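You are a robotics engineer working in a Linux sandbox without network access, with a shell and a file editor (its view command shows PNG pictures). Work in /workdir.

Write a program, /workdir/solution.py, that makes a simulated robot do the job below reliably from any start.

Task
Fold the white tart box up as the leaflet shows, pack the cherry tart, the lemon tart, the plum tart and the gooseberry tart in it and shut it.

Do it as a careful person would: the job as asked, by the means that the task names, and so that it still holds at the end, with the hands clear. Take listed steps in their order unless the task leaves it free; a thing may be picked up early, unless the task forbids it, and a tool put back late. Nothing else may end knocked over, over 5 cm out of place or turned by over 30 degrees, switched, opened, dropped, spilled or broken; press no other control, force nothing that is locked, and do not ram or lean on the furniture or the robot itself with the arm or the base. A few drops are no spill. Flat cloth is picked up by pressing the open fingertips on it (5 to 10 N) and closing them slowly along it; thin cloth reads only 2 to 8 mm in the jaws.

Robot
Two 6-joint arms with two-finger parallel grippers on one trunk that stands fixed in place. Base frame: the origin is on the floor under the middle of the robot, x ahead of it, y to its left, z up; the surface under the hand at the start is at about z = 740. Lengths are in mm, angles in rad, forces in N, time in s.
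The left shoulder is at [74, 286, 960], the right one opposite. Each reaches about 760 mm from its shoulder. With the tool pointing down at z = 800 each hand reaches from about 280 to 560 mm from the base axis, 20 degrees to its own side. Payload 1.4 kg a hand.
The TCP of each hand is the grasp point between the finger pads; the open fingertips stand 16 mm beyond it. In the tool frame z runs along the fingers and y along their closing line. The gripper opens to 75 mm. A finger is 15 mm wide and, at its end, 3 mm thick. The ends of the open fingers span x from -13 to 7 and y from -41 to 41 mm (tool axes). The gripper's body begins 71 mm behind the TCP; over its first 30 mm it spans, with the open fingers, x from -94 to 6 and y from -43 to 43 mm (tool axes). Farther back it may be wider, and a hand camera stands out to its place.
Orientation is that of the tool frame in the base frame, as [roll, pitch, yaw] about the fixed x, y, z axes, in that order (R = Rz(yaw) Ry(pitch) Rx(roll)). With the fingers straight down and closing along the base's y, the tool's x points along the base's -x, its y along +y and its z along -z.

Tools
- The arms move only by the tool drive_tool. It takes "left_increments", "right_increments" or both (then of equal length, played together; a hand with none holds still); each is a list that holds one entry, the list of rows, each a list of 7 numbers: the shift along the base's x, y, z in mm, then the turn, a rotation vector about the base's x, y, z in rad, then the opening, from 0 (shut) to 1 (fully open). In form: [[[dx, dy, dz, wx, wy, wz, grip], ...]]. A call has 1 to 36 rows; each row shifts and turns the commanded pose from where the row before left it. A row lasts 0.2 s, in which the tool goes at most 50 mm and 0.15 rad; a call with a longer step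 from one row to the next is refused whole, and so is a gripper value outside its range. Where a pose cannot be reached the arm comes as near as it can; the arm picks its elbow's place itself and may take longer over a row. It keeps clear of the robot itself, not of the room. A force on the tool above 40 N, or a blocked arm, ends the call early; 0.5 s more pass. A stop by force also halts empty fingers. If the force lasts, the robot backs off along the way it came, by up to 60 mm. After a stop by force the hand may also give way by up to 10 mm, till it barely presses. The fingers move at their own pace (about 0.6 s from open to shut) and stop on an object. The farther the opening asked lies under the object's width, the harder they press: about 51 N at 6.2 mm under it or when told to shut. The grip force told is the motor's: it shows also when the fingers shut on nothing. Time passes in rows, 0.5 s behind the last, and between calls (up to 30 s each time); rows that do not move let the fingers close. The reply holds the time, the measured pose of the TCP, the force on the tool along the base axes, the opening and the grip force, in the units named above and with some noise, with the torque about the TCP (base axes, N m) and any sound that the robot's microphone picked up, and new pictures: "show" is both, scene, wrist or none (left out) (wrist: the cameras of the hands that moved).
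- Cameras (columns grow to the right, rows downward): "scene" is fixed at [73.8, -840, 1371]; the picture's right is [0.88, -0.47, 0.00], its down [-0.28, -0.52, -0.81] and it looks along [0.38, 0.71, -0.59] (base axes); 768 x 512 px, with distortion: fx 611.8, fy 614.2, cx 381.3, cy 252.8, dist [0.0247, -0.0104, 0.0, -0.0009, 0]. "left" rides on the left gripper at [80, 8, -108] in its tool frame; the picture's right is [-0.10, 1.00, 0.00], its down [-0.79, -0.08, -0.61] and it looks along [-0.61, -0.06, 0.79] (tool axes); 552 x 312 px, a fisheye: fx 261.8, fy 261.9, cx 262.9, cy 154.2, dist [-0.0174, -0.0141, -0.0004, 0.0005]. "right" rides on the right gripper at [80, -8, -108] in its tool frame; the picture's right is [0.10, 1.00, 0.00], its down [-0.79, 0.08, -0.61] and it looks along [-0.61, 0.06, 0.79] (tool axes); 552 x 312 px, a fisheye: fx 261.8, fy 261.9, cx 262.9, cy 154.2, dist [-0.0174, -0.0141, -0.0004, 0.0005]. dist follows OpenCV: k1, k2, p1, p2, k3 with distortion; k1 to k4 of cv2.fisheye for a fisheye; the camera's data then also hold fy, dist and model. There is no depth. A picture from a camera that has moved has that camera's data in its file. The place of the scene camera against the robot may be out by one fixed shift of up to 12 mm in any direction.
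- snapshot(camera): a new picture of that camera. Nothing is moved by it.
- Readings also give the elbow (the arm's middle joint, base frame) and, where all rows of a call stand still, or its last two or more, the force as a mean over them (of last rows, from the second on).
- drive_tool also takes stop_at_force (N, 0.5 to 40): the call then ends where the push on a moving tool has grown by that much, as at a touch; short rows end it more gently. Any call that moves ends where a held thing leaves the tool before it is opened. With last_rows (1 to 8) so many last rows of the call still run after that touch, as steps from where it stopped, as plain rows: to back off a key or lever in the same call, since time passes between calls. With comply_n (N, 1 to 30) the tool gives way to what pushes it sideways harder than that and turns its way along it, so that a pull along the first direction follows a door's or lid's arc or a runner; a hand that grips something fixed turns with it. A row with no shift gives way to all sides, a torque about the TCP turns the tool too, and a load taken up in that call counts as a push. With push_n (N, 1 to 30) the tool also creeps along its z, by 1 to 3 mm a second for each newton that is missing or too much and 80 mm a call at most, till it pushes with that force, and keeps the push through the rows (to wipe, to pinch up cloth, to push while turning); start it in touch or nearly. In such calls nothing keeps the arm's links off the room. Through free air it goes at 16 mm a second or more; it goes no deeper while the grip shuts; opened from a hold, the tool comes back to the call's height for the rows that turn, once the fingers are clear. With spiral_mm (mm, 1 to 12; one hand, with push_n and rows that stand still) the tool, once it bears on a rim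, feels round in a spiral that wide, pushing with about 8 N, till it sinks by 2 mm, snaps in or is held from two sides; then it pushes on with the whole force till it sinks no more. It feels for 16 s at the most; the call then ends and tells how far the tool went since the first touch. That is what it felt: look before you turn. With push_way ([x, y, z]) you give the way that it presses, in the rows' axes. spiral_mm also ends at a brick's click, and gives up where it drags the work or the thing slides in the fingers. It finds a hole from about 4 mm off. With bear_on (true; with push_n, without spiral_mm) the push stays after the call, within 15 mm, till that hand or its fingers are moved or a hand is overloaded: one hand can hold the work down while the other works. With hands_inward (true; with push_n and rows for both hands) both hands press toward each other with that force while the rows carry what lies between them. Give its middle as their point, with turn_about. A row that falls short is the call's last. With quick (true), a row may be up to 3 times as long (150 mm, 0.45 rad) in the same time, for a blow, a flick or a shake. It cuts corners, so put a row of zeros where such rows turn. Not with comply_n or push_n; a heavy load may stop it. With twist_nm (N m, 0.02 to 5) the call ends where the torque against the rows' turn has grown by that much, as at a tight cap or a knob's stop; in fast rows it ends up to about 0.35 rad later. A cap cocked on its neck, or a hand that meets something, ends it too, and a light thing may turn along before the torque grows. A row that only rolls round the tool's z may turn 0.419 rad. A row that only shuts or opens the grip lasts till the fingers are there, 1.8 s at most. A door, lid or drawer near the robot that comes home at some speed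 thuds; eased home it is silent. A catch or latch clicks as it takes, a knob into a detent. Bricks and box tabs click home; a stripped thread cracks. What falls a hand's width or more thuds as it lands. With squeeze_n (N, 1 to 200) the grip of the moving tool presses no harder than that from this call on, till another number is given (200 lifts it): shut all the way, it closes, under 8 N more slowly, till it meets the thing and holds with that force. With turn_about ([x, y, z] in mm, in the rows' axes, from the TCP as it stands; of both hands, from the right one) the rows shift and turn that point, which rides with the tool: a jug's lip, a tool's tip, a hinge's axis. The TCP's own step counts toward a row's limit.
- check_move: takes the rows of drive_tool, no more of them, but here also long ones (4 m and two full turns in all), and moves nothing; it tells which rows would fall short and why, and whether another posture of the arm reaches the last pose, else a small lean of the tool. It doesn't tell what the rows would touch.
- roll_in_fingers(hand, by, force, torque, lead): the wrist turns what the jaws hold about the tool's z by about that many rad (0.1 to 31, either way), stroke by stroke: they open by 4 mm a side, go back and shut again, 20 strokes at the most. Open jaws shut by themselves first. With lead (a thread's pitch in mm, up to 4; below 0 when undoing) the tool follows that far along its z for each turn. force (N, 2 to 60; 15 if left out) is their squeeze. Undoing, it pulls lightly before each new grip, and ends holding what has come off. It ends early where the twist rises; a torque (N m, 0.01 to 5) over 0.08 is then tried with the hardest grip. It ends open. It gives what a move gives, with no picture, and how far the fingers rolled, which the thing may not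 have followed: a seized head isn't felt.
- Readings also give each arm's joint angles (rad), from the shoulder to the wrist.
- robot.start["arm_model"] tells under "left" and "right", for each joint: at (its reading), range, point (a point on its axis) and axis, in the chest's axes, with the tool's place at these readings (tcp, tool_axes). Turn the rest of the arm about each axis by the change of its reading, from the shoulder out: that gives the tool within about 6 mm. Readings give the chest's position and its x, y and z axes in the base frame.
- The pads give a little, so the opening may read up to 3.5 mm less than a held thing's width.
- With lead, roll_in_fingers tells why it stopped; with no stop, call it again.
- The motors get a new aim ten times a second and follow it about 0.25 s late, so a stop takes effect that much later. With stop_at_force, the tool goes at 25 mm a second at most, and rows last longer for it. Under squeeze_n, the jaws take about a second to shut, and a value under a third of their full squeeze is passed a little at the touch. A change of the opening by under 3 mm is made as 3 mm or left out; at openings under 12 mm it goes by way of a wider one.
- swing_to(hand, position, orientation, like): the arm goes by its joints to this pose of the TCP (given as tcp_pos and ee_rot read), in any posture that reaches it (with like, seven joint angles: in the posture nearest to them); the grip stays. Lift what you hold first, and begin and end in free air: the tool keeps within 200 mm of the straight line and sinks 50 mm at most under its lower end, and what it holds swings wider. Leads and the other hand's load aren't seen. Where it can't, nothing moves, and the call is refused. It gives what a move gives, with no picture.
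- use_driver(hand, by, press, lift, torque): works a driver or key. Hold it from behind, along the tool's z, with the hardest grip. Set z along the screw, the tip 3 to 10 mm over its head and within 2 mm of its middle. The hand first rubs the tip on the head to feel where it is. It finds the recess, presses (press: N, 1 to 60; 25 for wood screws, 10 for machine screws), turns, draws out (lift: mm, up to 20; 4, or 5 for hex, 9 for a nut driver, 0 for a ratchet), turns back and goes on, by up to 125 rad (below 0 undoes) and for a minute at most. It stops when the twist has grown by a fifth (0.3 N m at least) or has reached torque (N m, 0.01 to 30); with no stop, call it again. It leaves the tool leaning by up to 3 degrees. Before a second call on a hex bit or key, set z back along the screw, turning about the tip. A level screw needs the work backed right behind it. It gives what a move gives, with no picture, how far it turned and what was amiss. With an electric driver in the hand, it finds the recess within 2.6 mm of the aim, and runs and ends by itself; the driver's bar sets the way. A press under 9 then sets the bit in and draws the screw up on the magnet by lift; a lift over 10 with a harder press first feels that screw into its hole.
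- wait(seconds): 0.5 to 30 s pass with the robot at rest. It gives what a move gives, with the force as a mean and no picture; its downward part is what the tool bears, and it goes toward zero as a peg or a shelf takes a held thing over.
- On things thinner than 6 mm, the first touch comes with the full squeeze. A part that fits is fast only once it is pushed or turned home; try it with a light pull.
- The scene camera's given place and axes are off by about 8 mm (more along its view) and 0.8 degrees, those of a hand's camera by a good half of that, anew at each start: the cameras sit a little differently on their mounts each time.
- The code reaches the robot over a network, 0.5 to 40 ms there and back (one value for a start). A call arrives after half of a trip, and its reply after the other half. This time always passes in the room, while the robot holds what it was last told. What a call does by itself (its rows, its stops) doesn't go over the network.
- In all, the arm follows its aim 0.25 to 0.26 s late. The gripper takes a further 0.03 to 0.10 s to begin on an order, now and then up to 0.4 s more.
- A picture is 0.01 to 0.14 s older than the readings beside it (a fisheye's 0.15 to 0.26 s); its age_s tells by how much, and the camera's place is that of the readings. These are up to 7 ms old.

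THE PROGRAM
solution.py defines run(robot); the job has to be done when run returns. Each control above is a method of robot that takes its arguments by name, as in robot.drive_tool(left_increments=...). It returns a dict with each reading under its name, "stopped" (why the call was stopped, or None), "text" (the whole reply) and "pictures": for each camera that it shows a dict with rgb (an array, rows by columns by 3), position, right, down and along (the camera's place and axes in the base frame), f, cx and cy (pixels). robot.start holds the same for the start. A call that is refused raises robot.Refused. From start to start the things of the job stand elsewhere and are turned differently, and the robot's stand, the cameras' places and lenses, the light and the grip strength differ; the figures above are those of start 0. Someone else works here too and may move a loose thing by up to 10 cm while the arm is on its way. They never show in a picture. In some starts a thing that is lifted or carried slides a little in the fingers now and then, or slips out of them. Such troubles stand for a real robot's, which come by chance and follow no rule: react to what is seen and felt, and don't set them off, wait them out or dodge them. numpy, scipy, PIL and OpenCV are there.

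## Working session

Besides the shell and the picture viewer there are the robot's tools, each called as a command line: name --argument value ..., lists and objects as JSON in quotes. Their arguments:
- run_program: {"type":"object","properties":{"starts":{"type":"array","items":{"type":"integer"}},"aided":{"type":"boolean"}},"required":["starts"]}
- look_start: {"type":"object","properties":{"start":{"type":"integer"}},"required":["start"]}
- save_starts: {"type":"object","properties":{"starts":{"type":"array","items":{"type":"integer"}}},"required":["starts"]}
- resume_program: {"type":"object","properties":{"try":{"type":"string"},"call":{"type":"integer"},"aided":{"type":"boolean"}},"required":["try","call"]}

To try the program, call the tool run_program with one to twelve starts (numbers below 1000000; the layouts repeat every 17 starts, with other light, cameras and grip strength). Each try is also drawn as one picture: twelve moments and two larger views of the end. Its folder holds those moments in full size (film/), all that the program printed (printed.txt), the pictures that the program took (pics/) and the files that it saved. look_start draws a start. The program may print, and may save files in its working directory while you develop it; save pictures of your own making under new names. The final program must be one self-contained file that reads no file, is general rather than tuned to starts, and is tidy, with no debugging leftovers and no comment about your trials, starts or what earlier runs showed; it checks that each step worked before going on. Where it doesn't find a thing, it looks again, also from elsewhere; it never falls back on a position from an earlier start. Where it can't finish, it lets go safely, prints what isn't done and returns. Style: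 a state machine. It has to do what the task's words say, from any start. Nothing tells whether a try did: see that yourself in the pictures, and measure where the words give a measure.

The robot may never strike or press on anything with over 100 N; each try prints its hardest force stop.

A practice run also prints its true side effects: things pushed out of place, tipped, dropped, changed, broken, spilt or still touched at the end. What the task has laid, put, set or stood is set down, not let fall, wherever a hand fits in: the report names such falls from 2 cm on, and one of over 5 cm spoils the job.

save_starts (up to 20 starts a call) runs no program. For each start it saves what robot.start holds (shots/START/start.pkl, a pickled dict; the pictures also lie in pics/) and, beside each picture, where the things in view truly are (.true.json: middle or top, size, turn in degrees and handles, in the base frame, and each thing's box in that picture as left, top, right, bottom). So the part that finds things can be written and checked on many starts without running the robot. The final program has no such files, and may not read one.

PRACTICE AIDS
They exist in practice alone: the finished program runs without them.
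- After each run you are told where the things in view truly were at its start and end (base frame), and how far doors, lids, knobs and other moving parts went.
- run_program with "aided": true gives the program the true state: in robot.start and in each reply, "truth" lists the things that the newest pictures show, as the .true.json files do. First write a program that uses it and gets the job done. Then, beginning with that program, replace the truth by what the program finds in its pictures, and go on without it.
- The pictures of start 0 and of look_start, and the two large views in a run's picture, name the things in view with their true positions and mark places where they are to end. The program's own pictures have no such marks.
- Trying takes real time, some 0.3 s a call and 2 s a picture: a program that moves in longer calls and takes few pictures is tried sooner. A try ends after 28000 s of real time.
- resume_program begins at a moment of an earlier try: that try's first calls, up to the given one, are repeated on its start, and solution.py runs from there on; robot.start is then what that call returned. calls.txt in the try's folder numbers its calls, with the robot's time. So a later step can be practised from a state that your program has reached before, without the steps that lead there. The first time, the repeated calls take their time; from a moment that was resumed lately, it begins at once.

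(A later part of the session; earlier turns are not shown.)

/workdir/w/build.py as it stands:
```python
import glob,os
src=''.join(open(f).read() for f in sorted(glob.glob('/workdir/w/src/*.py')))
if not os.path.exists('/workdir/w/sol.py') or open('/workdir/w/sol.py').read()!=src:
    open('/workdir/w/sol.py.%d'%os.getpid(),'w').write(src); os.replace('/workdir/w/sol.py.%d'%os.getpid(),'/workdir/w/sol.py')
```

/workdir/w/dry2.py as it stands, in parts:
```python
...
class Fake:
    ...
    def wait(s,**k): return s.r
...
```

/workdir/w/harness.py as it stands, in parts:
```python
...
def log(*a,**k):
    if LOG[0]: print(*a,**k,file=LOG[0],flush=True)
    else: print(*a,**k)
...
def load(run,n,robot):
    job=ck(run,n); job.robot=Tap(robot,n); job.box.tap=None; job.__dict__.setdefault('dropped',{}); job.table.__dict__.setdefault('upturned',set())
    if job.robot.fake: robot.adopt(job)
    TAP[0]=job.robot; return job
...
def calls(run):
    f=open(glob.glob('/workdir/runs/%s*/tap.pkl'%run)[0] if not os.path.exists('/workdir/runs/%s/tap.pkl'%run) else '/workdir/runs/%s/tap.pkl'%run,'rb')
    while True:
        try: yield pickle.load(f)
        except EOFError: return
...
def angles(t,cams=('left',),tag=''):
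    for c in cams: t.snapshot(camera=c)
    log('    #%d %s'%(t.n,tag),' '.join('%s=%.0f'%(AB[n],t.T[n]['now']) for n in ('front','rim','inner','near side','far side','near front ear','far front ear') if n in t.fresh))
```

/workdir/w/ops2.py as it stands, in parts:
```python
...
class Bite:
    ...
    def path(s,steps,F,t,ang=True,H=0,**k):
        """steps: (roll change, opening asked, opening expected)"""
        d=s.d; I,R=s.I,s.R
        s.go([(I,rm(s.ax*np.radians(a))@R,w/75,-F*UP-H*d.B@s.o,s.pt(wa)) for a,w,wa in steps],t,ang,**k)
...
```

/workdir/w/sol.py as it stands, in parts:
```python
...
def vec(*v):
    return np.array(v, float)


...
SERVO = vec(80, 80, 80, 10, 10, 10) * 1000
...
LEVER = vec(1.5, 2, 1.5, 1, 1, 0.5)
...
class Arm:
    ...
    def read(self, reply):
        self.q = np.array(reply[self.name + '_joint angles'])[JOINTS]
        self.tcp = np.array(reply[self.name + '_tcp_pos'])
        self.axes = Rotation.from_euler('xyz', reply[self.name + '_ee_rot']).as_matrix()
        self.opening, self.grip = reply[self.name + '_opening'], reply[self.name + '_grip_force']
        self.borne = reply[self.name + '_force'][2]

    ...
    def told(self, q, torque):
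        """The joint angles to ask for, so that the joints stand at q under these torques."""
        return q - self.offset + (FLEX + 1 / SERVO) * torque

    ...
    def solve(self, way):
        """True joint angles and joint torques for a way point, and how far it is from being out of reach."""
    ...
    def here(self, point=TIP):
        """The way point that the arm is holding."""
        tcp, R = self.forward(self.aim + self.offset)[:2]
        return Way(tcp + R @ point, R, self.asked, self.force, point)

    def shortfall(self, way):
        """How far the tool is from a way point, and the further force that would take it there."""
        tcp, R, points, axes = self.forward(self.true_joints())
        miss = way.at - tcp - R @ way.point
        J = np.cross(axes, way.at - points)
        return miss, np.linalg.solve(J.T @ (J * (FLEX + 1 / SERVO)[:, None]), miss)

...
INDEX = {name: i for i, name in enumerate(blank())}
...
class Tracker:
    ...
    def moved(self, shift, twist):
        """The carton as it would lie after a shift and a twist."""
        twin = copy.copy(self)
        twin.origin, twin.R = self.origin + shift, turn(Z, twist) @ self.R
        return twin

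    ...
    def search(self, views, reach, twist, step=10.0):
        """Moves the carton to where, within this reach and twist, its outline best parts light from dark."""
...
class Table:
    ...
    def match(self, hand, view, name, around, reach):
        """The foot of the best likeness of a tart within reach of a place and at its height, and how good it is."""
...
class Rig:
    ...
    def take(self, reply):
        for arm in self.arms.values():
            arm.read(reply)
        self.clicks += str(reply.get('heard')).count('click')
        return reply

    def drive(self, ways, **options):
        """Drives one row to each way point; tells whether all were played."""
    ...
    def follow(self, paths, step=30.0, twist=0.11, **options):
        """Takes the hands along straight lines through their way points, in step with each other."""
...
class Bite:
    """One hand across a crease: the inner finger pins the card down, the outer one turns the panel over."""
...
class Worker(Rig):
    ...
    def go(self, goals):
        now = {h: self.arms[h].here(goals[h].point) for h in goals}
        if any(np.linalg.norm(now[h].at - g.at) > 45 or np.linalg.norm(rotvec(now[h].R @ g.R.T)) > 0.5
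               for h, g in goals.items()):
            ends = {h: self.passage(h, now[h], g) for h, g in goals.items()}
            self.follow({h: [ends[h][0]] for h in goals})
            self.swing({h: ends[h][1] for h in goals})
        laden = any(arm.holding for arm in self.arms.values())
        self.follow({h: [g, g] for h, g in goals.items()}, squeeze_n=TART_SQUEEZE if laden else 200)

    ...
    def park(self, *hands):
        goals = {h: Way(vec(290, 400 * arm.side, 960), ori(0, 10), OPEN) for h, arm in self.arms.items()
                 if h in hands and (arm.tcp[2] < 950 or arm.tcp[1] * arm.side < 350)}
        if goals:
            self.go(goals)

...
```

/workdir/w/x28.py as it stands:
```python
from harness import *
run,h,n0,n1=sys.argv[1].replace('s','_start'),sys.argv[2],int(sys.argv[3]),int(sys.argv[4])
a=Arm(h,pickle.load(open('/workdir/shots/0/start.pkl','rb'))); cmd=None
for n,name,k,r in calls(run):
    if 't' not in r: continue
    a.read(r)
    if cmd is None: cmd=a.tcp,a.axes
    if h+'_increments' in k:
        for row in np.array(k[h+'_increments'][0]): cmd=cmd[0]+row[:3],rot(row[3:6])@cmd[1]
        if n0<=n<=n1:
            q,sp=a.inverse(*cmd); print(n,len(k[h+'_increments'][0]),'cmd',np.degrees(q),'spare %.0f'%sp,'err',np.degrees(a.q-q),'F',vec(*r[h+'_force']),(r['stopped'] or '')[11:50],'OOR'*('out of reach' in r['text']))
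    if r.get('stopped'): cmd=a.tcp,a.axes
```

```bash
cd /workdir/w; export OMP_NUM_THREADS=1 OPENBLAS_NUM_THREADS=1; python x28.py 103s112 left 120 145; python x28.py 103s112 left 211 240
```

```text
121 2 cmd [ 41.6  15.2 111.1  32.6  73.7 -47.9] spare 175 err [ 0.2  0.4  1.  -0.4  0.1  0.1] F [ 0.1  0.1 -0.6]  
122 26 cmd [ 32.2  63.1  33.8  73.4  85.8 -49. ] spare 8 err [ 0.2 -1.7  2.3 -2.5 -0.7  0. ] F [-3.1  2.1 -0.7]  
123 4 cmd [ 32.2  63.3  48.5  58.6  85.8 -49. ] spare 23 err [ 0.2  0.6  0.8 -0.4 -0.4  0. ] F [ 2.2 -1.9  1. ]  
125 1 cmd [ 32.6  63.4  48.7  59.8  86.1 -48.1] spare 24 err [ 0.   0.1  1.5 -0.8 -0.4 -0.2] F [-0.5  0.5  0.7]  
126 2 cmd [ 31.5  72.2  39.1  63.3  83.2 -49.4] spare 13 err [ 0.2 -3.1  4.  -2.7  0.1  0.3] F [-2.2  1.5  1.9]  
127 1 cmd [ 31.5  75.3  34.   66.7  84.2 -49.4] spare 8 err [ 0.3 -3.8  5.1 -3.5 -0.6  0.1] F [-3.   2.   0.4]  
128 1 cmd [ 31.4  75.7  33.6  67.1  84.2 -48.7] spare 8 err [ 0.3 -2.3  1.1 -1.9 -0.7 -0.4] F [-2.8  0.4  2.3]  
129 1 cmd [ 31.4  72.8  38.6  64.7  84.2 -48.7] spare 12 err [ 0.3  0.1  1.1  0.4 -0.4 -0. ] F [ 2.3 -1.3  0.2]  
130 13 cmd [ 32.4  85.5  42.3  63.   80.7 -48.1] spare 16 err [  0.5 -12.2  -3.1   0.9   5.9   0.5] F [-3.6  2.4  1.3] row 13 (left hand): the arm was blocked 
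131 4 cmd [ 32.2  61.4  43.7  65.7  85.2 -48.7] spare 17 err [ 0.2  1.5 -1.2 -0.6 -0.5  0.4] F [ 2.5 -1.7 -0.5]  
132 1 cmd [ 32.2  61.4  43.7  65.7  85.2 -48.7] spare 17 err [ 0.2  1.5  0.3 -0.9 -0.8  0.5] F [ 2.  -0.9  0.3]  
133 1 cmd [ 32.2  60.7  42.1  66.3  87.  -48.9] spare 16 err [ 0.1  0.9  2.1 -1.8 -1.4  0.5] F [-2.2  1.5 -1.3]  
134 1 cmd [ 32.7  62.3  41.3  67.   87.  -48.9] spare 15 err [ 0.1 -0.7  2.3 -2.1 -1.3  0.2] F [-4.1  2.2 -0.4]  
135 1 cmd [ 32.1  62.8  40.9  67.4  86.1 -48.1] spare 14 err [ 0.2 -0.3  1.2 -1.7 -0.6 -0. ] F [-0.4  0.5  0.2]  
136 3 cmd [ 33.4  63.3  46.9  61.5  85.6 -57.8] spare 21 err [-0.3  1.1 -1.   0.1 -0.7  0.4] F [-0.4 -0.5  0.1]  
138 2 cmd [ 32.3  66.6  39.6  64.6  86.7 -48.2] spare 13 err [ 0.4 -0.1  1.7 -1.7 -1.4 -0.6] F [-3.4  1.9 -0.1]  
139 2 cmd [ 31.6  77.   27.2  70.   83.7 -49.5] spare 4 err [ 0.4 -1.8  1.2 -3.1 -0.4  0.2] F [-1.9  0.6  2.9]  
140 1 cmd [ 31.5  78.4  28.7  71.1  83.7 -48.8] spare 4 err [ 0.5 -5.1  3.6 -6.8 -0.4 -0.8] F [-7.   3.5  9.4]  
141 1 cmd [ 31.4  82.8  22.8  75.8  83.7 -48.3] spare 2 err [  1.5 -11.4  13.5 -14.2   2.4  -1.5] F [ 0.8 -1.2  2.2] row 1 (left hand): the arm was blocked  
142 15 cmd [ 32.7  86.7  36.6  64.5  79.3 -48.2] spare 10 err [ -0.4 -11.6  -1.5  -0.6   2.6   0. ] F [ 0.6 -0.7 24.9]  
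143 15 cmd [ 38.4  54.4  96.6  19.7  93.2 -43.6] spare 129 err [-1.1 -8.1 -3.6 -6.   2.5 -1.7] F [ 1.8 -0.5 21.7]  
144 25 cmd [ 32.5  65.6  35.5  69.   84.9 -48.9] spare 9 err [-0.4 -2.   0.3 -1.  -0.8 -0. ] F [-1.8  1.3 -0.9]  
145 3 cmd [ 33.8  67.   41.4  63.3  84.4 -57.9] spare 15 err [-0.7 -0.5 -0.5 -0.1 -1.2  0.4] F [ 2.4 -0.7 -0.1]  
214 1 cmd [-21.7  -5.8 109.9  59.8  85.5 -21.9] spare 171 err [ 0.7 -0.9 -0.4 -0.4 -0.8  1. ] F [ 0.1  0.  -0.6]  
215 35 cmd [ 27.2  57.5  44.7  73.2  93.9 106.1] spare 19 err [ 0.6  3.2 -8.2 -1.7  2.2  1. ] F [-3.2  1.6 -1.2]  
216 4 cmd [ 27.2  59.3  56.2  59.9  93.9 106.1] spare 35 err [ 0.9  2.9 -6.8  4.9  2.   1.1] F [ 3.5 -2.   1. ]  
218 1 cmd [ 26.6  56.5  59.   60.9  94.2 104.8] spare 40 err [ 1.1  3.3 -7.1  5.4  1.8  1.8] F [ 3.1 -1.7 -0.2]  
219 2 cmd [ 26.   65.9  51.4  63.2  91.7 104.1] spare 28 err [ 1.   1.5 -6.2  4.6  2.8  1.7] F [-1.9  0.9  0.5]  
220 1 cmd [ 25.2  63.3  57.3  58.5  89.4 102.8] spare 37 err [ 1.1  2.8 -7.   5.5  2.9  1.8] F [ 2.7 -2.5 -0.3]  
221 1 cmd [ 25.2  62.6  58.3  57.6  89.3 102.6] spare 39 err [ 1.   2.8 -6.7  5.5  2.8  1.6] F [ 1.5 -2.   0. ]  
222 1 cmd [ 25.2  62.5  58.4  57.5  90.2 103.4] spare 39 err [ 1.   2.4 -5.7  4.7  2.   0.9] F [-1.3 -0.6  0.2]  
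223 13 cmd [ 26.2  75.1  62.9  59.   95.  102.6] spare 47 err [ 0.6 -9.1 -8.9  1.5 -2.6  1.7] F [ 0.6  0.2 27. ]  
224 15 cmd [ 30.9  48.9 109.8  20.9 104.2 104.2] spare 171 err [ 0.9 -8.1 -8.2 -8.8  1.3  4.4] F [-2.2  1.3  8.8] row 15 (left hand): the arm was blocked 
225 17 cmd [ 26.7  56.5  54.4  66.   93.5 104.9] spare 32 err [ 0.5 -0.6  2.8 -1.2 -0.1  0. ] F [-2.3  1.3 -0.6]  
226 1 cmd [ 26.7  56.5  54.4  66.   93.5 104.9] spare 32 err [ 0.4 -0.6  2.8 -1.2 -0.1  0. ] F [-2.3  0.5 -0.1]  
227 1 cmd [ 26.4  55.4  51.7  66.9  94.7 105.7] spare 28 err [ 0.5  0.2  1.9 -0.4 -0.6 -0.5] F [-1.1  1.   0.1]  
228 1 cmd [ 26.3  56.8  53.8  65.4  93.7 105.7] spare 31 err [ 0.5 -0.2  1.  -0.  -0.1 -0.5] F [-1.4  1.2 -0.2]  
229 1 cmd [ 26.3  54.9  53.6  66.3  94.8 105.7] spare 31 err [ 0.4  1.8  1.6 -0.7 -0.9 -0.5] F [ 2.3 -1.9  0. ]  
230 2 cmd [ 26.3  54.7  45.2  74.1  94.8 105.7] spare 19 err [ 0.4  0.   4.  -2.  -0.7 -0.3] F [-1.1  0.8  0. ]  
231 27 cmd [ 32.7  72.2  13.8  88.3  83.5 -59. ] spare -3 err [  0.5 -12.7  26.7 -16.3   1.4   1. ] F [0.  0.2 0. ]  
232 4 cmd [ 32.5  72.7  27.6  74.   83.5 -59. ] spare 4 err [  0.6  -8.9  17.9 -11.6   1.4   0.6] F [0.  0.5 0.1]  
234 1 cmd [ 32.9  69.9  30.4  71.3  83.2 -57.7] spare 5 err [  0.5  -6.   15.9 -10.4   1.4  -0.2] F [1.6 0.  0.3]  
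235 2 cmd [ 32.4  73.9  33.   66.9  82.7 -58.5] spare 7 err [ 0.8 -7.3 14.7 -9.9  1.4  0.3] F [-0.3  0.5 -0.5]  
236 1 cmd [ 32.9  75.9  28.6  69.5  82.7 -57.7] spare 4 err [  0.5  -8.4  18.6 -12.1   1.3  -0.2] F [-1.9  1.3 -1.1]  
237 1 cmd [ 32.9  77.   25.5  71.   83.7 -57.5] spare 3 err [  0.5  -9.1  19.9 -12.7   1.   -0. ] F [-1.2  0.5 -0.5]  
238 1 cmd [ 32.9  74.9  28.   69.4  82.5 -58.3] spare 4 err [  0.5  -6.8  17.3 -11.1   1.4   0.6] F [-2.6  2.8 -0.1]  
239 10 cmd [ 33.8  79.2  42.3  63.8  78.7 -56.7] spare 16 err [  0.  -11.2   6.9  -9.4   4.5  -0.6] F [ 4.2  0.7 19.9]  
240 13 cmd [ 42.5  46.3 109.2   5.1  99.7 -52.7] spare 169 err [  1.1  -4.6  -0.6 -12.4   7.6  -1.4] F [-1.3 -1.8 19.4]  
```

```bash
cd /workdir/runs; for d in 099_* 100_* 101_* 102_* 103_*; do [ -f $d/log.txt ] && awk -v d=$d '/^#/{s=$3" "$4" "$5" "$6} /blocked/{c[s]++} END{printf "%s:", d; for(k in c) printf " [%s]x%d", k, c[k]; print ""}' $d/log.txt; done; cd /workdir/w; export OMP_NUM_THREADS=1 OPENBLAS_NUM_THREADS=1; cat > x29.py <<'E'
from harness import *
run,h,n0,n1=sys.argv[1].replace('s','_start'),sys.argv[2],int(sys.argv[3]),int(sys.argv[4])
for n,name,k,r in calls(run):
    if n0<=n<=n1 and h+'_increments' in k:
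        rows=np.array(k[h+'_increments'][0]); print(n,len(rows),'sum',rows[:,:3].sum(0),'tcp',vec(*r[h+'_tcp_pos']),'F',vec(*r[h+'_force']),'o',r[h+'_opening'],(r['stopped'] or '')[11:50],k.get('squeeze_n',''))
        if r['stopped']: print('      ',np.cumsum(rows[:,2]).round().tolist())
E
python x29.py 103s112 left 122 131;  python x29.py 103s112 left 169 175; python x29.py 103s112 left 218 225
```

```text
099_start24:
100_start24:
101_start24:
103_start103: [raise the far side]x1
103_start104: [fold the far wing]x1
103_start105: [fold the far wing]x1
103_start106: [fold the far wing]x1
103_start107: [fold the far wing]x1
103_start108: [fold the far wing]x1
103_start109: [fold the far wing]x1
103_start110:
103_start111: [fold the far wing]x1
103_start112: [raise the far side]x8
103_start113: [raise the far side]x4 [fold the far wing]x2
103_start114: [raise the far side]x1 [fold the far wing]x3
122 26 sum [174.4   6.7 -15.1] tcp [511.4  35.4 870.3] F [-3.1  2.1 -0.7] o 74.8  
123 4 sum [ -0.6   0.4 -65.9] tcp [505.   40.9 792.4] F [ 2.2 -1.9  1. ] o 74.8  200
125 1 sum [-7.4  1.6 -2.2] tcp [497.7  44.9 790.6] F [-0.5  0.5  0.7] o 74.8  
126 2 sum [  5.2  -1.5 -34.6] tcp [507.6  39.2 772. ] F [-2.2  1.5  1.9] o 74.8  
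127 1 sum [ 0.9  2.9 -4.6] tcp [508.9  39.2 769.4] F [-3.   2.   0.4] o 74.8  
128 1 sum [-1.2  1.7 -1.7] tcp [512.9  36.8 771. ] F [-2.8  0.4  2.3] o 74.8  
129 1 sum [-2.9  1.8  3.8] tcp [494.8  48.1 755. ] F [ 2.3 -1.3  0.2] o 74.6  
130 13 sum [ -69.6   21.1 -116.2] tcp [498.8  42.7 754.6] F [-3.6  2.4  1.3] o 74.8 row 13 (left hand): the arm was blocked 
       [-18.0, -27.0, -35.0, -44.0, -52.0, -60.0, -69.0, -77.0, -85.0, -93.0, -101.0, -109.0, -116.0]
131 4 sum [ 6.3 -0.6 82. ] tcp [506.3  36.6 828.6] F [ 2.5 -1.7 -0.5] o 74.8  
169 2 sum [ 5.8 10.6 10.7] tcp [513.4  30.3 807.6] F [ 2.3 -1.4  0.3] o 74.4  
170 2 sum [ -2.4  -0.  -46.7] tcp [530.2  21.9 793.9] F [-1.5  1.1  5. ] o 74.6  
171 1 sum [-21.3  14.2 -31.5] tcp [524.3  24.  779.7] F [-1.2 -2.5 10.1] o 74.6  
172 1 sum [-13.2  10.4 -14.4] tcp [511.3  32.5 761.8] F [-0.5 -3.8 10.8] o 74.6  
173 1 sum [ 6.6 -2.2 17.6] tcp [513.   32.8 764.9] F [ 3.  -3.3  7.2] o 74.6  
174 13 sum [ -70.1   21.6 -122.2] tcp [506.5  36.  750.4] F [0.6 0.9 2. ] o 74.4 row 7 (left hand): the arm was blocked  
       [-22.0, -31.0, -39.0, -48.0, -56.0, -65.0, -73.0, -82.0, -90.0, -98.0, -106.0, -114.0, -122.0]
175 4 sum [ 1.8 -1.9 83.9] tcp [513.3  28.4 837.3] F [ 1.6 -0.7  0.6] o 74.4  
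218 1 sum [-7.7 10.4 10.6] tcp [508.7  37.5 814.8] F [ 3.1 -1.7 -0.2] o 75.0  
219 2 sum [  0.7  -2.4 -45.1] tcp [513.4  35.8 780.9] F [-1.9  0.9  0.5] o 75.0  
220 1 sum [-2.8  1.4 -1.3] tcp [507.3  38.3 769.7] F [ 2.7 -2.5 -0.3] o 75.0  
221 1 sum [ 0.1 -0.4  1.8] tcp [506.8  38.9 770.3] F [ 1.5 -2.   0. ] o 75.0  
222 1 sum [ 1.8  2.3 -0.6] tcp [506.8  39.8 769.8] F [-1.3 -0.6  0.2] o 75.0  
223 13 sum [ -79.4   44.3 -116.7] tcp [501.3  37.  755.2] F [ 0.6  0.2 27. ] o 74.8  
224 15 sum [-43.4  17.6  30.8] tcp [494.6  35.5 787.2] F [-2.2  1.3  8.8] o 59.2 row 15 (left hand): the arm was blocked 17
       [11.0, 11.0, 11.0, 12.0, 12.0, 13.0, 14.0, 15.0, 16.0, 20.0, 24.0, 27.0, 29.0, 31.0, 31.0]
225 17 sum [10.8  4.5 45.2] tcp [496.8  39.4 824.1] F [-2.3  1.3 -0.6] o 75.0  
```

```bash
cd /workdir/w; cat > /workdir/solution.py <<'E'
import sys; sys.path.insert(0,'/workdir/w')
from harness import *
def run(robot):
    j=load('103_start112',120,robot); a=j.arms['left']
    plan=Bite(j.box,'far side','left',60,180,5,38)
    up=lambda w,z:w._replace(at=w.at+z*Z)
    j.park('right'); j.go({'left':up(plan.hover,0)})
    def show(tag): log(tag,'aim',np.degrees(a.aim),'miss',np.degrees(a.q-a.aim),'tip',a.shortfall(a.here())[0],'t%.1f'%j.robot.t)
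    show('hover')
    for mode in ('rows1','rows6','wait'):
        for z in (12,70):
            j.follow({'left':[up(plan.near,z)]}); show('%s z%d'%(mode,z))
            for k in range(4):
                if mode=='wait': j.take(j.robot.wait(seconds=1.5))
                else: j.drive({'left':[up(plan.near,z)]*int(mode[-1])})
                show('   ')
            j.follow({'left':[up(plan.hover,0)._replace(at=plan.hover.at+vec(-40,20,10))]*3})
E
```

```text
(no output)
```

resume_program --try "103_start112" --call 120 --aided true

```text
start 112: the program ran to its end; ended at 295 s after 39 calls; force stops 0; side effects: none; picture: runs/104_start112/film.png
truly, at the start (base frame, mm): white tart box middle [470.0, -90.0, 741.0], turned -160.0 degrees; cherry tart middle [412.0, 238.0, 750.0], turned 17.0 degrees; white tart box inside top [470.0, -92.0, 743.0], turned -160.0 degrees; lemon tart middle [570.0, 330.0, 750.0], turned -44.0 degrees; plum tart middle [409.0, -449.0, 750.0], turned -56.0 degrees; gooseberry tart middle [722.0, -441.0, 750.0], turned -77.0 degrees; white tart box right back ear middle [407.0, -232.0, 741.0], turned to 0.0 degrees (shut 90.0, open 0.0); white tart box right side middle [369.0, -127.0, 741.0], turned to 0.0 degrees (shut 90.0, open 0.0); white tart box inner wall middle [412.0, 69.0, 741.0], turned to -0.0 degrees (shut 90.0, open 0.0); white tart box wall top middle [422.0, 43.0, 741.0], turned to -0.0 degrees (shut 90.0, open 0.0); white tart box right front ear middle [331.0, -21.0, 741.0], turned to -0.0 degrees (shut 90.0, open 0.0); white tart box front wall middle [431.0, 16.0, 741.0], turned to -0.0 degrees (shut 90.0, open 0.0); white tart box right lid wing middle [454.0, -332.0, 741.0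], turned to 0.0 degrees (shut 90.0, open 0.0); white tart box back wall middle [508.0, -196.0, 741.0], turned to -0.0 degrees (shut 90.0, open 0.0); white tart box left front ear middle [532.0, 52.0, 741.0], turned to -0.0 degrees (shut 90.0, open 0.0); white tart box lid middle [544.0, -296.0, 741.0], turned to 0.0 degrees (shut 90.0, open 0.0)
truly, at the end (base frame, mm): white tart box middle [413.0, -1.0, 742.0], turned 178.0 degrees; cherry tart middle [412.0, 238.0, 750.0], turned 17.0 degrees; white tart box inside top [413.0, -3.0, 743.0], turned 178.0 degrees; lemon tart middle [570.0, 330.0, 750.0], turned -44.0 degrees; plum tart middle [409.0, -449.0, 750.0], turned -56.0 degrees; gooseberry tart middle [722.0, -441.0, 750.0], turned -77.0 degrees; white tart box left side middle [521.0, -4.0, 742.0], turned to -0.0 degrees (shut 90.0, open 0.0); white tart box left front ear middle [524.0, 108.0, 742.0], turned to 0.3 degrees (shut 90.0, open 0.0); white tart box front wall middle [417.0, 111.0, 742.0], turned to 0.1 degrees (shut 90.0, open 0.0); white tart box left back ear middle [517.0, -116.0, 742.0], turned to 0.0 degrees (shut 90.0, open 0.0); white tart box wall top middle [418.0, 140.0, 742.0], turned to -0.0 degrees (shut 90.0, open 0.0); white tart box inner wall middle [419.0, 169.0, 742.0], turned to -0.0 degrees (shut 90.0, open 0.0); white tart box back wall middle [410.0, -113.0, 742.0], turned to -0.0 degrees (shut 90.0, open 0.0); white tart box right side middle [326.0, 2.0, 766.0], turned to 75.8 degrees (shut 90.0, open 0.0); white tart box right front ear middle [329.0, 114.0, 766.0], turned to -0.0 degrees (shut 90.0, open 0.0); white tart box right back ear middle [322.0, -110.0, 766.0], turned to 0.0 degrees (shut 90.0, open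 0.0)
truly, parts that move: white tart box right back ear turns from 90 (shut) to 0 (open) degrees: 0 at the start, 0 to 0 on the way, 0 at the end; white tart box right side turns from 90 (shut) to 0 (open) degrees: 0 at the start, 0 to 131.7 on the way, 75.8 at the end; white tart box inner wall turns from 90 (shut) to 0 (open) degrees: -0 at the start, -0 to -0 on the way, -0 at the end; white tart box wall top turns from 90 (shut) to 0 (open) degrees: -0 at the start, -0 to -0 on the way, -0 at the end; white tart box right front ear turns from 90 (shut) to 0 (open) degrees: -0 at the start, -0 to -0 on the way, -0 at the end; white tart box front wall turns from 90 (shut) to 0 (open) degrees: -0 at the start, -0 to 0.3 on the way, 0.1 at the end; white tart box right lid wing turns from 90 (shut) to 0 (open) degrees: 0 at the start, 0 to 0 on the way, 0 at the end; white tart box back wall turns from 90 (shut) to 0 (open) degrees: -0 at the start, -0.4 to -0 on the way, -0 at the end
```

```bash
cat /workdir/runs/104_start112/log.txt | cut -c1-170
```

```text
hover aim [ 32.4  62.8  47.5  59.5  85.2 -48.6] miss [ 0.1  1.5  1.3 -1.   0.2 -0.3] tip [ 5.7 -3.4 17.5] t247.4
rows1 z12 aim [ 31.6  71.1  37.1  65.2  83.2 -49.3] miss [-0.  -2.5  4.9 -3.3 -0.4 -0.2] tip [ 1.2  0.5 -0. ] t248.2
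    aim [ 31.6  71.1  37.1  65.2  83.2 -49.3] miss [-0.  -1.7  3.8 -2.1 -0.3 -0.3] tip [ 3.3 -1.2  1.7] t249.0
    aim [ 31.6  71.1  37.1  65.2  83.2 -49.3] miss [-0.  -1.7  3.7 -2.  -0.3 -0.2] tip [ 3.5 -1.2  1.7] t249.8
    aim [ 31.6  71.1  37.1  65.2  83.2 -49.3] miss [-0.  -1.7  3.7 -2.  -0.3 -0.2] tip [ 3.5 -1.2  1.7] t250.5
    aim [ 31.6  71.1  37.1  65.2  83.2 -49.3] miss [-0.  -1.7  3.7 -2.  -0.3 -0.2] tip [ 3.5 -1.2  1.7] t251.2
rows1 z70 aim [ 31.6  74.4  17.2  81.8  83.2 -49.3] miss [ 0.2 -4.3  8.4 -6.6 -0.1 -0.2] tip [-6.4  5.9  0.1] t253.5
    aim [ 31.6  74.4  17.2  81.8  83.2 -49.3] miss [  0.2  -4.7   8.4 -10.8  -0.1  -0.2] tip [-23.7  16.1  -3.3] t254.3
    aim [ 31.6  74.4  17.2  81.8  83.2 -49.3] miss [  0.1  -4.9   8.2 -15.   -0.1  -0.2] tip [-41.5  25.5  -6.3] t255.0
    aim [ 31.6  74.4  17.2  81.8  83.2 -49.3] miss [ -0.   -5.3  12.4 -19.1  -0.1  -0.3] tip [-44.3  26.4   8.6] t255.7
    aim [ 31.6  74.4  17.2  81.8  83.2 -49.3] miss [ -0.   -7.2  16.5 -21.3  -0.1  -0.3] tip [-41.8  25.   10.1] t256.5
    #135 >> stopped in row 1 (left hand): the arm was blocked (hand on something outside); the commanded pose is now the measured one 
rows6 z12 aim [ 31.6  71.1  37.1  65.2  83.2 -49.3] miss [-0.  -0.6  0.2  0.9 -0.4 -0.1] tip [ 3.4 -0.7 -4.4] t258.1
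    aim [ 31.6  71.1  37.1  65.2  83.2 -49.3] miss [-0.   0.3  1.2  1.1 -0.4 -0.1] tip [10.9 -5.1  6.6] t259.8
    aim [ 31.6  71.1  37.1  65.2  83.2 -49.3] miss [-0.   0.2  1.2  1.1 -0.4 -0.1] tip [10.5 -4.9  5.7] t261.6
    aim [ 31.6  71.1  37.1  65.2  83.2 -49.3] miss [-0.   0.2  1.2  1.1 -0.4 -0.1] tip [10.5 -4.9  5.7] t263.3
    aim [ 31.6  71.1  37.1  65.2  83.2 -49.3] miss [-0.   0.2  1.2  1.1 -0.4 -0.1] tip [10.5 -4.9  5.7] t265.0
rows6 z70 aim [ 31.6  74.4  17.2  81.8  83.2 -49.3] miss [-0.  -2.5  2.5 -6.6 -0.4 -0.1] tip [-22.2  14.5  -8.9] t267.3
    aim [ 31.6  74.4  17.2  81.8  83.2 -49.3] miss [ -0.   -2.7  10.2 -16.4  -0.3  -0.1] tip [-35.4  22.   22.3] t269.1
    #144 >> stopped in row 1 (left hand): the arm was blocked (hand on something outside); the commanded pose is now the measured one 
    aim [ 31.9  69.1  31.2  62.1  83.8 -49.4] miss [0. 0. 0. 0. 0. 0.] tip [ 0.  0. -0.] t269.7
    #145 >> stopped in row 4 (left hand): the arm was blocked (hand on something outside); the commanded pose is now the measured one 
    aim [ 31.9  69.9  35.3  62.3  83.8 -49.2] miss [0. 0. 0. 0. 0. 0.] tip [-0.  0.  0.] t271.0
    #146 >> stopped in row 6 (left hand): the arm was blocked (hand on something outside); the commanded pose is now the measured one 
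    aim [ 31.5  70.1  36.5  61.9  82.6 -49.1] miss [0. 0. 0. 0. 0. 0.] tip [ 0.  0. -0.] t272.5
wait z12 aim [ 31.6  71.1  37.1  65.2  83.2 -49.3] miss [ 0.1 -2.1  1.7 -0.7 -0.1 -0.5] tip [ -1.3   1.6 -10.1] t275.0
    aim [ 31.6  71.1  37.1  65.2  83.2 -49.3] miss [-0.  -2.   0.9  0.1 -0.1 -0.5] tip [ -1.5   0.9 -12.7] t277.0
    aim [ 31.6  71.1  37.1  65.2  83.2 -49.3] miss [-0.  -2.   0.9  0.1 -0.1 -0.5] tip [ -1.5   0.9 -12.7] t279.1
    aim [ 31.6  71.1  37.1  65.2  83.2 -49.3] miss [-0.  -2.   0.8  0.2 -0.1 -0.5] tip [ -1.8   1.1 -13.1] t281.1
    aim [ 31.6  71.1  37.1  65.2  83.2 -49.3] miss [-0.  -2.   0.8  0.2 -0.1 -0.5] tip [ -1.8   1.1 -13.1] t283.1
wait z70 aim [ 31.6  74.4  17.2  81.8  83.2 -49.3] miss [-0.  -3.5  4.1 -6.8 -0.5 -0.4] tip [-19.8  13.4 -10.9] t285.4
    aim [ 31.6  74.4  17.2  81.8  83.2 -49.3] miss [  0.1  -2.6  14.8 -16.8  -0.1  -0.1] tip [-19.1  12.4  43.8] t287.7
    aim [ 31.6  74.4  17.2  81.8  83.2 -49.3] miss [  0.1  -1.9  19.2 -16.8  -0.1  -0.1] tip [ 0.9  0.5 67.2] t289.7
    aim [ 31.6  74.4  17.2  81.8  83.2 -49.3] miss [  0.1  -1.9  19.2 -16.8  -0.1  -0.1] tip [ 0.9  0.5 67.2] t291.8
    aim [ 31.6  74.4  17.2  81.8  83.2 -49.3] miss [  0.1  -1.9  19.2 -16.8  -0.1  -0.1] tip [ 0.9  0.5 67.2] t293.8
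```

```bash
cd /workdir/w; export OMP_NUM_THREADS=1 OPENBLAS_NUM_THREADS=1; cat > x30.py <<'E'
from harness import *
import re
rows=[]
for d in sorted(glob.glob('/workdir/runs/103_start*')):
    L=open(d+'/log.txt').read().split('\n'); heads=[i for i,l in enumerate(L) if re.match(r'#\d+ t',l)]
    for a,b in zip(heads,heads[1:]):
        n0,n1=int(L[a].split()[0][1:]),int(L[b].split()[0][1:]); what=' '.join(L[a].split()[2:])
        if not re.search('side|wing|flap|inner',what) or n1-n0<8: continue
        j0=pickle.load(open(d+'/ck_%d.pkl'%n0,'rb')); j1=pickle.load(open(d+'/ck_%d.pkl'%n1,'rb'))
        if j1.bitten.total()==j0.bitten.total(): continue
        p=j1.bite; looks=[int(f.split('_')[-1][:-4]) for f in glob.glob(d+'/look_*.pkl')]; 
        box=j1.box.moved(0,0); box.angles=j0.box.angles
        key=[k for k in j1.bitten if j1.bitten[k]>j0.bitten[k]][0]
        box.angles=box.angles.copy(); 
        if p.name!='rim': box.angles[INDEX[p.name]]=key[-1]*7+3
        p=Bite(box,p.name,*p.variant); arm=j1.arms[p.hand]
        S=[arm.solve(w) for w in [p.hover,p.near]+p.land+p.work+p.leave]
        x=max(np.linalg.norm(s[1]/SERVO*LEVER) for s in S); el=min(np.degrees(arm.told(s[0],s[1])[2]) for s in S)
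        T=np.degrees(np.max([np.abs(s[1]/SERVO) for s in S],0))
        bl=[re.search(r'row \d+',l).group() for l in L[a:b] if 'blocked' in l]
        rows.append((x,el,d[-3:],n0,p.name,p.variant,key[-1]*7,T,bl))
for r in sorted(rows,key=lambda r:-r[0]):
    if r[0]>0.315 or r[1]<42 or r[-1]: print('%.2f el%.0f'%r[:2],*r[2:])
print(len(rows))
E
python x30.py | tr -d "'" | head -120
```

```text
0.37 el41 113 116 far side (left, 60, 0, 5, 38) 0.0 [ 0.9  9.1  5.1 10.8  4.3  2.2] [row 15]
0.37 el41 113 102 far side (left, 60, 0, 5, 38) 0.0 [ 0.9  9.1  5.1 10.8  4.3  2.2] [row 15]
0.36 el51 112 210 far side (left, 60, 0, 5, 38) 0.0 [ 1.   8.9  5.1 10.7  4.2  2.2] [row 15]
0.36 el75 113 307 rim (left, -10, 0, 5, 38) 0.0 [ 1.2  6.2  2.7 14.8  5.7  3.5] []
0.35 el81 106 439 rim (left, -10, 0, 5, 38) 0.0 [ 1.3  6.1  2.7 13.8  6.6  3.5] []
0.35 el81 112 408 rim (left, -10, 0, 5, 38) 0.0 [ 1.2  6.1  2.7 14.1  6.4  3.5] []
0.35 el87 109 357 rim (left, -10, 0, 5, 38) 0.0 [ 1.1  5.7  2.4 15.1  5.4  3.5] []
0.35 el84 107 355 rim (left, -10, 0, 5, 38) 0.0 [ 1.2  5.9  2.6 14.4  6.1  3.5] []
0.35 el87 111 365 rim (left, -10, 0, 5, 38) 0.0 [ 1.1  5.7  2.5 14.8  5.7  3.5] []
0.35 el83 104 303 rim (left, -10, 0, 5, 38) 0.0 [ 1.2  5.9  2.6 14.2  6.2  3.5] []
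0.34 el82 105 339 rim (left, -10, 0, 5, 38) 0.0 [ 1.2  6.   2.7 13.8  6.6  3.5] []
0.34 el87 114 379 rim (left, -10, 0, 5, 38) 0.0 [ 1.1  5.7  2.5 14.5  6.   3.5] []
0.34 el86 110 293 rim (left, -10, 0, 5, 38) 0.0 [ 1.2  5.8  2.6 14.2  6.2  3.5] []
0.34 el73 104 445 far wing (right, -208, 0, 5, 38) 35.0 [ 0.2  6.   3.7 15.   5.4  3.3] []
0.34 el29 112 135 far side (left, 60, 180, 5, 38) 0.0 [1.  8.9 4.7 6.5 6.2 2.2] [row 1]
0.34 el29 112 192 far side (left, 60, 180, 5, 38) 0.0 [1.  8.9 4.7 6.5 6.2 2.2] [row 1]
0.34 el79 108 503 far wing (right, -232, 0, 5, 38) 35.0 [ 0.1  5.8  3.6 15.4  4.9  3.3] []
0.34 el88 108 338 rim (left, -10, 0, 5, 38) 0.0 [ 1.1  5.7  2.5 14.4  6.1  3.5] []
0.34 el31 112 166 far side (left, 60, 180, 5, 38) 0.0 [1.  8.8 4.7 6.5 6.2 2.2] [row 7]
0.34 el31 112 157 far side (left, 60, 180, 5, 38) 0.0 [1.  8.8 4.7 6.5 6.2 2.2] [row 1]
0.34 el34 112 179 far side (left, 60, 180, 5, 38) 0.0 [1.  8.8 4.7 6.5 6.2 2.2] [row 6]
0.34 el78 107 530 far wing (right, -208, 0, 5, 38) 35.0 [ 0.1  5.9  3.6 15.   5.4  3.3] []
0.34 el34 112 144 far side (left, 60, 180, 5, 38) 0.0 [1.  8.8 4.7 6.5 6.2 2.2] [row 13]
0.34 el89 103 277 rim (left, -10, 0, 5, 38) 0.0 [ 1.2  5.7  2.5 14.2  6.3  3.5] []
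0.34 el80 109 574 far wing (right, -208, 0, 5, 38) 28.0 [ 0.1  5.8  3.6 15.1  5.4  3.3] []
0.34 el38 112 120 far side (left, 60, 180, 5, 38) 0.0 [0.9 8.7 4.7 6.5 6.2 2.2] [row 13]
0.34 el75 106 631 far wing (right, -208, 0, 5, 38) 28.0 [ 0.2  5.9  3.6 14.6  5.9  3.3] []
0.34 el53 113 130 far side (left, 60, 0, 5, 38) 7.0 [ 0.7  6.8  4.  13.7  3.3  3. ] [row 13]
0.34 el63 104 420 far wing (right, -208, 0, 5, 38) 0.0 [0.2 8.2 4.9 9.8 4.5 2.3] []
0.34 el39 105 160 far side (right, -60, 0, 5, 38) 0.0 [1.  8.7 4.7 6.3 6.2 2.2] []
0.34 el39 105 145 far side (right, -60, 0, 5, 38) 0.0 [1.  8.7 4.7 6.3 6.2 2.2] []
0.34 el76 113 514 far wing (right, -232, 0, 5, 38) 28.0 [ 0.2  5.9  3.6 14.4  6.1  3.3] [row 21]
0.34 el81 114 565 far wing (right, -208, 0, 5, 38) 35.0 [ 0.1  5.7  3.6 14.9  5.6  3.3] [row 20]
0.33 el45 106 204 far side (left, 60, 180, 5, 38) 0.0 [0.9 8.6 4.7 6.5 6.2 2.2] []
0.33 el81 110 443 far wing (right, -208, 0, -5, 38) 0.0 [0.3 7.6 4.6 8.4 9.2 2.8] []
0.33 el83 110 149 near side (right, -60, 0, -5, 38) 0.0 [ 1.   5.9  2.  14.7  3.3  2.8] []
0.33 el46 104 165 far side (left, 60, 180, 5, 38) 0.0 [0.9 8.6 4.7 6.5 6.2 2.2] []
0.33 el45 107 169 far side (left, 60, 180, 5, 38) 0.0 [0.9 8.6 4.7 6.5 6.2 2.2] []
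0.33 el46 109 178 far side (left, 60, 180, 5, 38) 0.0 [0.9 8.6 4.7 6.5 6.2 2.2] []
0.33 el73 113 572 near wing (right, -208, 0, -5, 38) 21.0 [ 0.3  4.   1.3 17.3  4.4  2.5] []
0.33 el47 114 193 far side (right, -60, 0, 5, 38) 0.0 [0.9 8.6 4.7 6.5 6.2 2.2] []
0.33 el47 114 178 far side (right, -60, 0, 5, 38) 0.0 [0.9 8.6 4.7 6.5 6.2 2.2] []
0.33 el69 107 491 far wing (right, -208, 0, 5, 38) 0.0 [0.1 8.1 4.8 9.8 4.5 2.3] []
0.33 el46 107 157 far side (left, 60, 180, 5, 38) 0.0 [0.9 8.6 4.7 6.5 6.2 2.2] []
0.33 el69 114 524 far wing (right, -208, 0, 5, 38) 0.0 [0.1 8.  4.8 9.9 4.4 2.3] []
0.33 el48 109 166 far side (left, 60, 180, 5, 38) 0.0 [0.9 8.5 4.7 6.5 6.2 2.2] []
0.33 el48 111 151 far side (left, 60, 180, 5, 38) 0.0 [0.9 8.5 4.7 6.5 6.2 2.2] []
0.33 el48 111 139 far side (left, 60, 180, 5, 38) 0.0 [0.9 8.5 4.7 6.5 6.2 2.2] []
0.33 el48 111 161 far side (left, 60, 180, 5, 38) 0.0 [0.9 8.5 4.7 6.5 6.2 2.2] []
0.33 el48 111 171 far side (left, 60, 180, 5, 38) 0.0 [0.9 8.5 4.7 6.5 6.2 2.2] []
0.33 el70 114 537 far wing (right, -208, 0, 5, 38) 0.0 [0.1 8.  4.8 9.9 4.4 2.3] [row 16]
0.33 el70 107 506 far wing (right, -208, 0, 5, 38) 0.0 [0.1 8.  4.8 9.8 4.5 2.3] []
0.33 el72 108 458 far wing (right, -232, 0, 5, 38) 0.0 [ 0.1  7.9  4.8 10.   4.4  2.3] []
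0.33 el72 108 480 far wing (right, -232, 0, 5, 38) 0.0 [ 0.1  7.9  4.8 10.   4.4  2.3] []
0.33 el53 103 130 far side (left, 60, 180, 5, 38) 0.0 [0.9 8.4 4.7 6.7 6.1 2.2] []
0.33 el68 106 604 far wing (right, -208, 0, 5, 38) 0.0 [0.2 8.  4.8 9.5 4.8 2.3] []
0.33 el72 108 472 far wing (right, -232, 0, 5, 38) 0.0 [ 0.1  7.9  4.8 10.   4.4  2.3] []
0.33 el71 109 606 near wing (right, -208, 180, 5, 38) 35.0 [ 0.1  4.1  1.5 16.6  3.8  3.3] []
0.33 el71 111 499 far wing (right, -208, 0, 5, 38) 0.0 [0.2 7.9 4.8 9.7 4.6 2.3] []
0.33 el72 104 479 near wing (right, -232, 180, 5, 38) 35.0 [ 0.1  4.1  1.5 16.5  3.8  3.3] []
0.33 el74 114 625 near wing (right, -232, 180, 5, 38) 35.0 [ 0.1  4.   1.5 16.6  3.8  3.3] []
0.33 el85 111 614 far wing (right, -208, 0, 5, 38) 35.0 [ 0.2  5.6  3.5 14.2  6.2  3.3] []
0.33 el72 111 514 far wing (right, -208, 0, 5, 38) 0.0 [0.2 7.9 4.8 9.7 4.6 2.3] []
0.33 el72 111 524 far wing (right, -208, 0, 5, 38) 0.0 [0.2 7.9 4.8 9.7 4.6 2.3] []
0.33 el67 104 433 far wing (right, -208, 0, 5, 38) 14.0 [ 0.1  6.2  3.8 13.5  4.6  3.1] [row 13]
0.33 el61 109 101 near side (left, 60, 0, -20, 38) 35.0 [ 0.6  5.   2.1 11.9 10.4  3. ] []
0.33 el73 111 534 far wing (right, -208, 0, 5, 38) 0.0 [0.2 7.9 4.8 9.7 4.6 2.3] []
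0.33 el73 111 544 far wing (right, -208, 0, 5, 38) 0.0 [0.2 7.8 4.8 9.6 4.6 2.3] []
0.33 el77 112 647 near wing (right, -258, 180, 5, 38) 35.0 [ 0.1  3.9  1.4 16.5  3.8  3.3] []
0.32 el78 106 666 near wing (right, -232, 180, 5, 38) 28.0 [ 0.1  3.9  1.4 16.5  3.9  3.3] []
0.32 el38 113 144 far side (left, 60, 180, 5, 38) 28.0 [0.7 6.7 3.6 9.7 9.2 3.3] [row 23]
0.32 el71 112 587 far wing (right, -208, 0, 5, 38) 0.0 [0.3 7.9 4.7 9.1 5.  2.3] []
0.32 el89 105 673 near wing (right, -258, 0, -5, 38) 35.0 [ 0.2  3.4  1.  17.1  4.7  2.5] []
0.32 el74 111 553 far wing (right, -208, 0, 5, 38) 0.0 [0.2 7.8 4.7 9.6 4.7 2.3] []
0.32 el80 112 614 far wing (right, -208, 0, 5, 38) 35.0 [ 0.3  5.7  3.5 13.4  6.9  3.3] []
0.32 el78 108 552 near wing (right, -208, 180, 5, 38) 35.0 [ 0.2  3.9  1.4 16.3  3.9  3.3] []
0.32 el75 109 550 far wing (right, -208, 0, 5, 38) 0.0 [0.2 7.8 4.7 9.7 4.6 2.3] []
0.32 el75 109 517 far wing (right, -208, 0, 5, 38) 0.0 [0.2 7.8 4.7 9.7 4.6 2.3] []
0.32 el75 109 532 far wing (right, -208, 0, 5, 38) 0.0 [0.2 7.8 4.7 9.7 4.6 2.3] []
0.32 el75 111 563 far wing (right, -208, 0, 5, 38) 0.0 [0.2 7.8 4.7 9.6 4.7 2.3] []
0.32 el75 109 540 far wing (right, -208, 0, 5, 38) 0.0 [0.2 7.8 4.7 9.7 4.6 2.3] []
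0.32 el73 113 488 far wing (right, -232, 0, 5, 38) 0.0 [0.3 7.8 4.7 9.2 5.  2.3] []
0.32 el76 111 573 far wing (right, -208, 0, 5, 38) 0.0 [0.2 7.7 4.7 9.5 4.7 2.3] []
0.32 el77 104 70 near side (left, 30, 180, 5, 38) 28.0 [ 0.5  3.9  1.4 16.5  2.8  3.3] []
0.32 el76 108 490 far wing (right, -232, 0, 5, 38) 14.0 [ 0.1  6.   3.7 13.7  4.3  3.1] [row 13]
0.32 el64 107 50 near side (right, -60, 0, 5, 38) 0.0 [ 0.6  7.1  2.8 10.9  4.2  2.2] []
0.32 el76 111 583 far wing (right, -208, 0, 5, 38) 0.0 [0.2 7.7 4.7 9.5 4.8 2.3] []
0.32 el61 110 170 near side (right, -60, 0, 5, 38) 28.0 [ 0.7  4.6  1.8 15.3  3.6  3.3] []
0.32 el74 107 516 far wing (right, -208, 0, 5, 38) 14.0 [ 0.1  6.   3.7 13.4  4.7  3.1] [row 22]
0.32 el87 110 505 near wing (right, -258, 180, 5, 38) 35.0 [ 0.1  3.6  1.3 16.6  3.8  3.3] []
0.32 el55 103 318 rim (left, -10, 0, 5, 38) 28.0 [ 0.8  4.8  1.9 14.9  4.4  3.3] []
0.32 el75 114 551 far wing (right, -208, 0, 5, 38) 14.0 [ 0.1  6.   3.7 13.5  4.6  3.1] [row 22]
0.32 el99 113 560 near wing (right, -208, 0, -5, 38) 0.0 [ 0.4  5.1  1.6 14.7  5.7  2.8] []
0.32 el64 108 215 near side (right, -60, 0, 5, 38) 28.0 [ 0.7  4.5  1.7 15.4  3.5  3.3] []
0.32 el72 106 619 far wing (right, -208, 0, 5, 38) 7.0 [ 0.2  6.1  3.7 13.2  5.1  3.2] [row 15]
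0.32 el81 111 677 near wing (right, -208, 180, -5, 38) 35.0 [ 0.2  3.9  1.4 15.9  5.5  2.5] []
0.32 el51 106 234 far side (left, 60, 180, 5, 38) 35.0 [0.7 6.4 3.6 9.8 9.2 3.3] []
0.32 el51 113 345 rim (left, -10, 0, 5, 38) 28.0 [ 0.9  4.9  2.  14.3  4.8  3.3] []
0.32 el58 114 148 near side (left, 60, 180, 5, 38) 28.0 [ 0.9  4.8  1.9 14.5  4.7  3.3] []
0.32 el53 114 211 far side (right, -60, 0, 5, 38) 28.0 [0.7 6.4 3.6 9.8 9.2 3.3] [row 23]
0.32 el52 104 187 far side (left, 60, 180, 5, 38) 28.0 [0.7 6.4 3.6 9.6 9.3 3.3] []
0.32 el59 108 180 near side (right, 60, 0, 5, 38) 0.0 [1.4 7.5 3.2 8.8 2.6 2.2] []
0.32 el91 103 491 far wing (right, -258, 0, 5, 38) 35.0 [ 0.2  5.3  3.4 13.7  6.7  3.3] []
0.32 el55 113 334 rim (left, -10, 0, 5, 38) 14.0 [ 0.9  4.9  2.  14.2  5.   3.3] []
0.32 el53 107 189 far side (left, 60, 180, 5, 38) 28.0 [0.7 6.4 3.6 9.6 9.3 3.3] []
0.32 el69 108 50 far side (left, 60, 180, 5, 38) 0.0 [0.7 7.9 4.6 7.4 5.8 2.2] []
0.32 el50 112 261 far side (left, 60, 180, 5, 38) 35.0 [0.7 6.4 3.6 9.2 9.4 3.3] []
0.32 el69 108 62 far side (left, 60, 180, 5, 38) 0.0 [0.7 7.9 4.6 7.4 5.9 2.2] []
0.32 el55 106 473 rim (left, -10, 0, 5, 38) 35.0 [ 0.9  4.9  2.  13.9  5.4  3.3] []
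0.32 el79 109 560 far wing (right, -208, 0, 5, 38) 14.0 [ 0.1  5.9  3.6 13.3  4.9  3.1] [row 15]
0.31 el76 113 503 far wing (right, -232, 0, 5, 38) 7.0 [ 0.2  6.   3.6 12.7  5.5  3.2] [row 14]
0.31 el80 111 600 far wing (right, -208, 0, 5, 38) 14.0 [ 0.2  5.8  3.6 13.   5.1  3.1] [row 22]
0.30 el40 112 229 far side (left, 60, 180, 5, 38) 14.0 [0.7 6.7 3.6 8.5 7.7 3.1] []
0.30 el87 105 622 far wing (right, -232, 0, 5, 38) 14.0 [ 0.2  5.5  3.5 12.2  5.8  3.1] [row 22]
0.30 el41 105 168 far side (right, -60, 0, 5, 38) 7.0 [0.7 6.6 3.6 8.2 7.7 3. ] []
0.29 el56 103 142 far side (left, 60, 180, 5, 38) 7.0 [0.7 6.4 3.6 8.8 7.4 3. ] [row 13]
0.29 el37 107 94 near side (left, 60, 180, 20, 33) 28.0 [1.  5.8 2.7 9.2 7.2 2.7] []
0.29 el33 106 159 near side (right, -60, 0, 20, 38) 21.0 [1.2 6.1 3.  7.2 8.  2.5] []
0.28 el42 106 169 near side (right, -60, 0, 20, 29) 35.0 [1.2 6.2 3.  5.7 7.4 2.3] []
327
```

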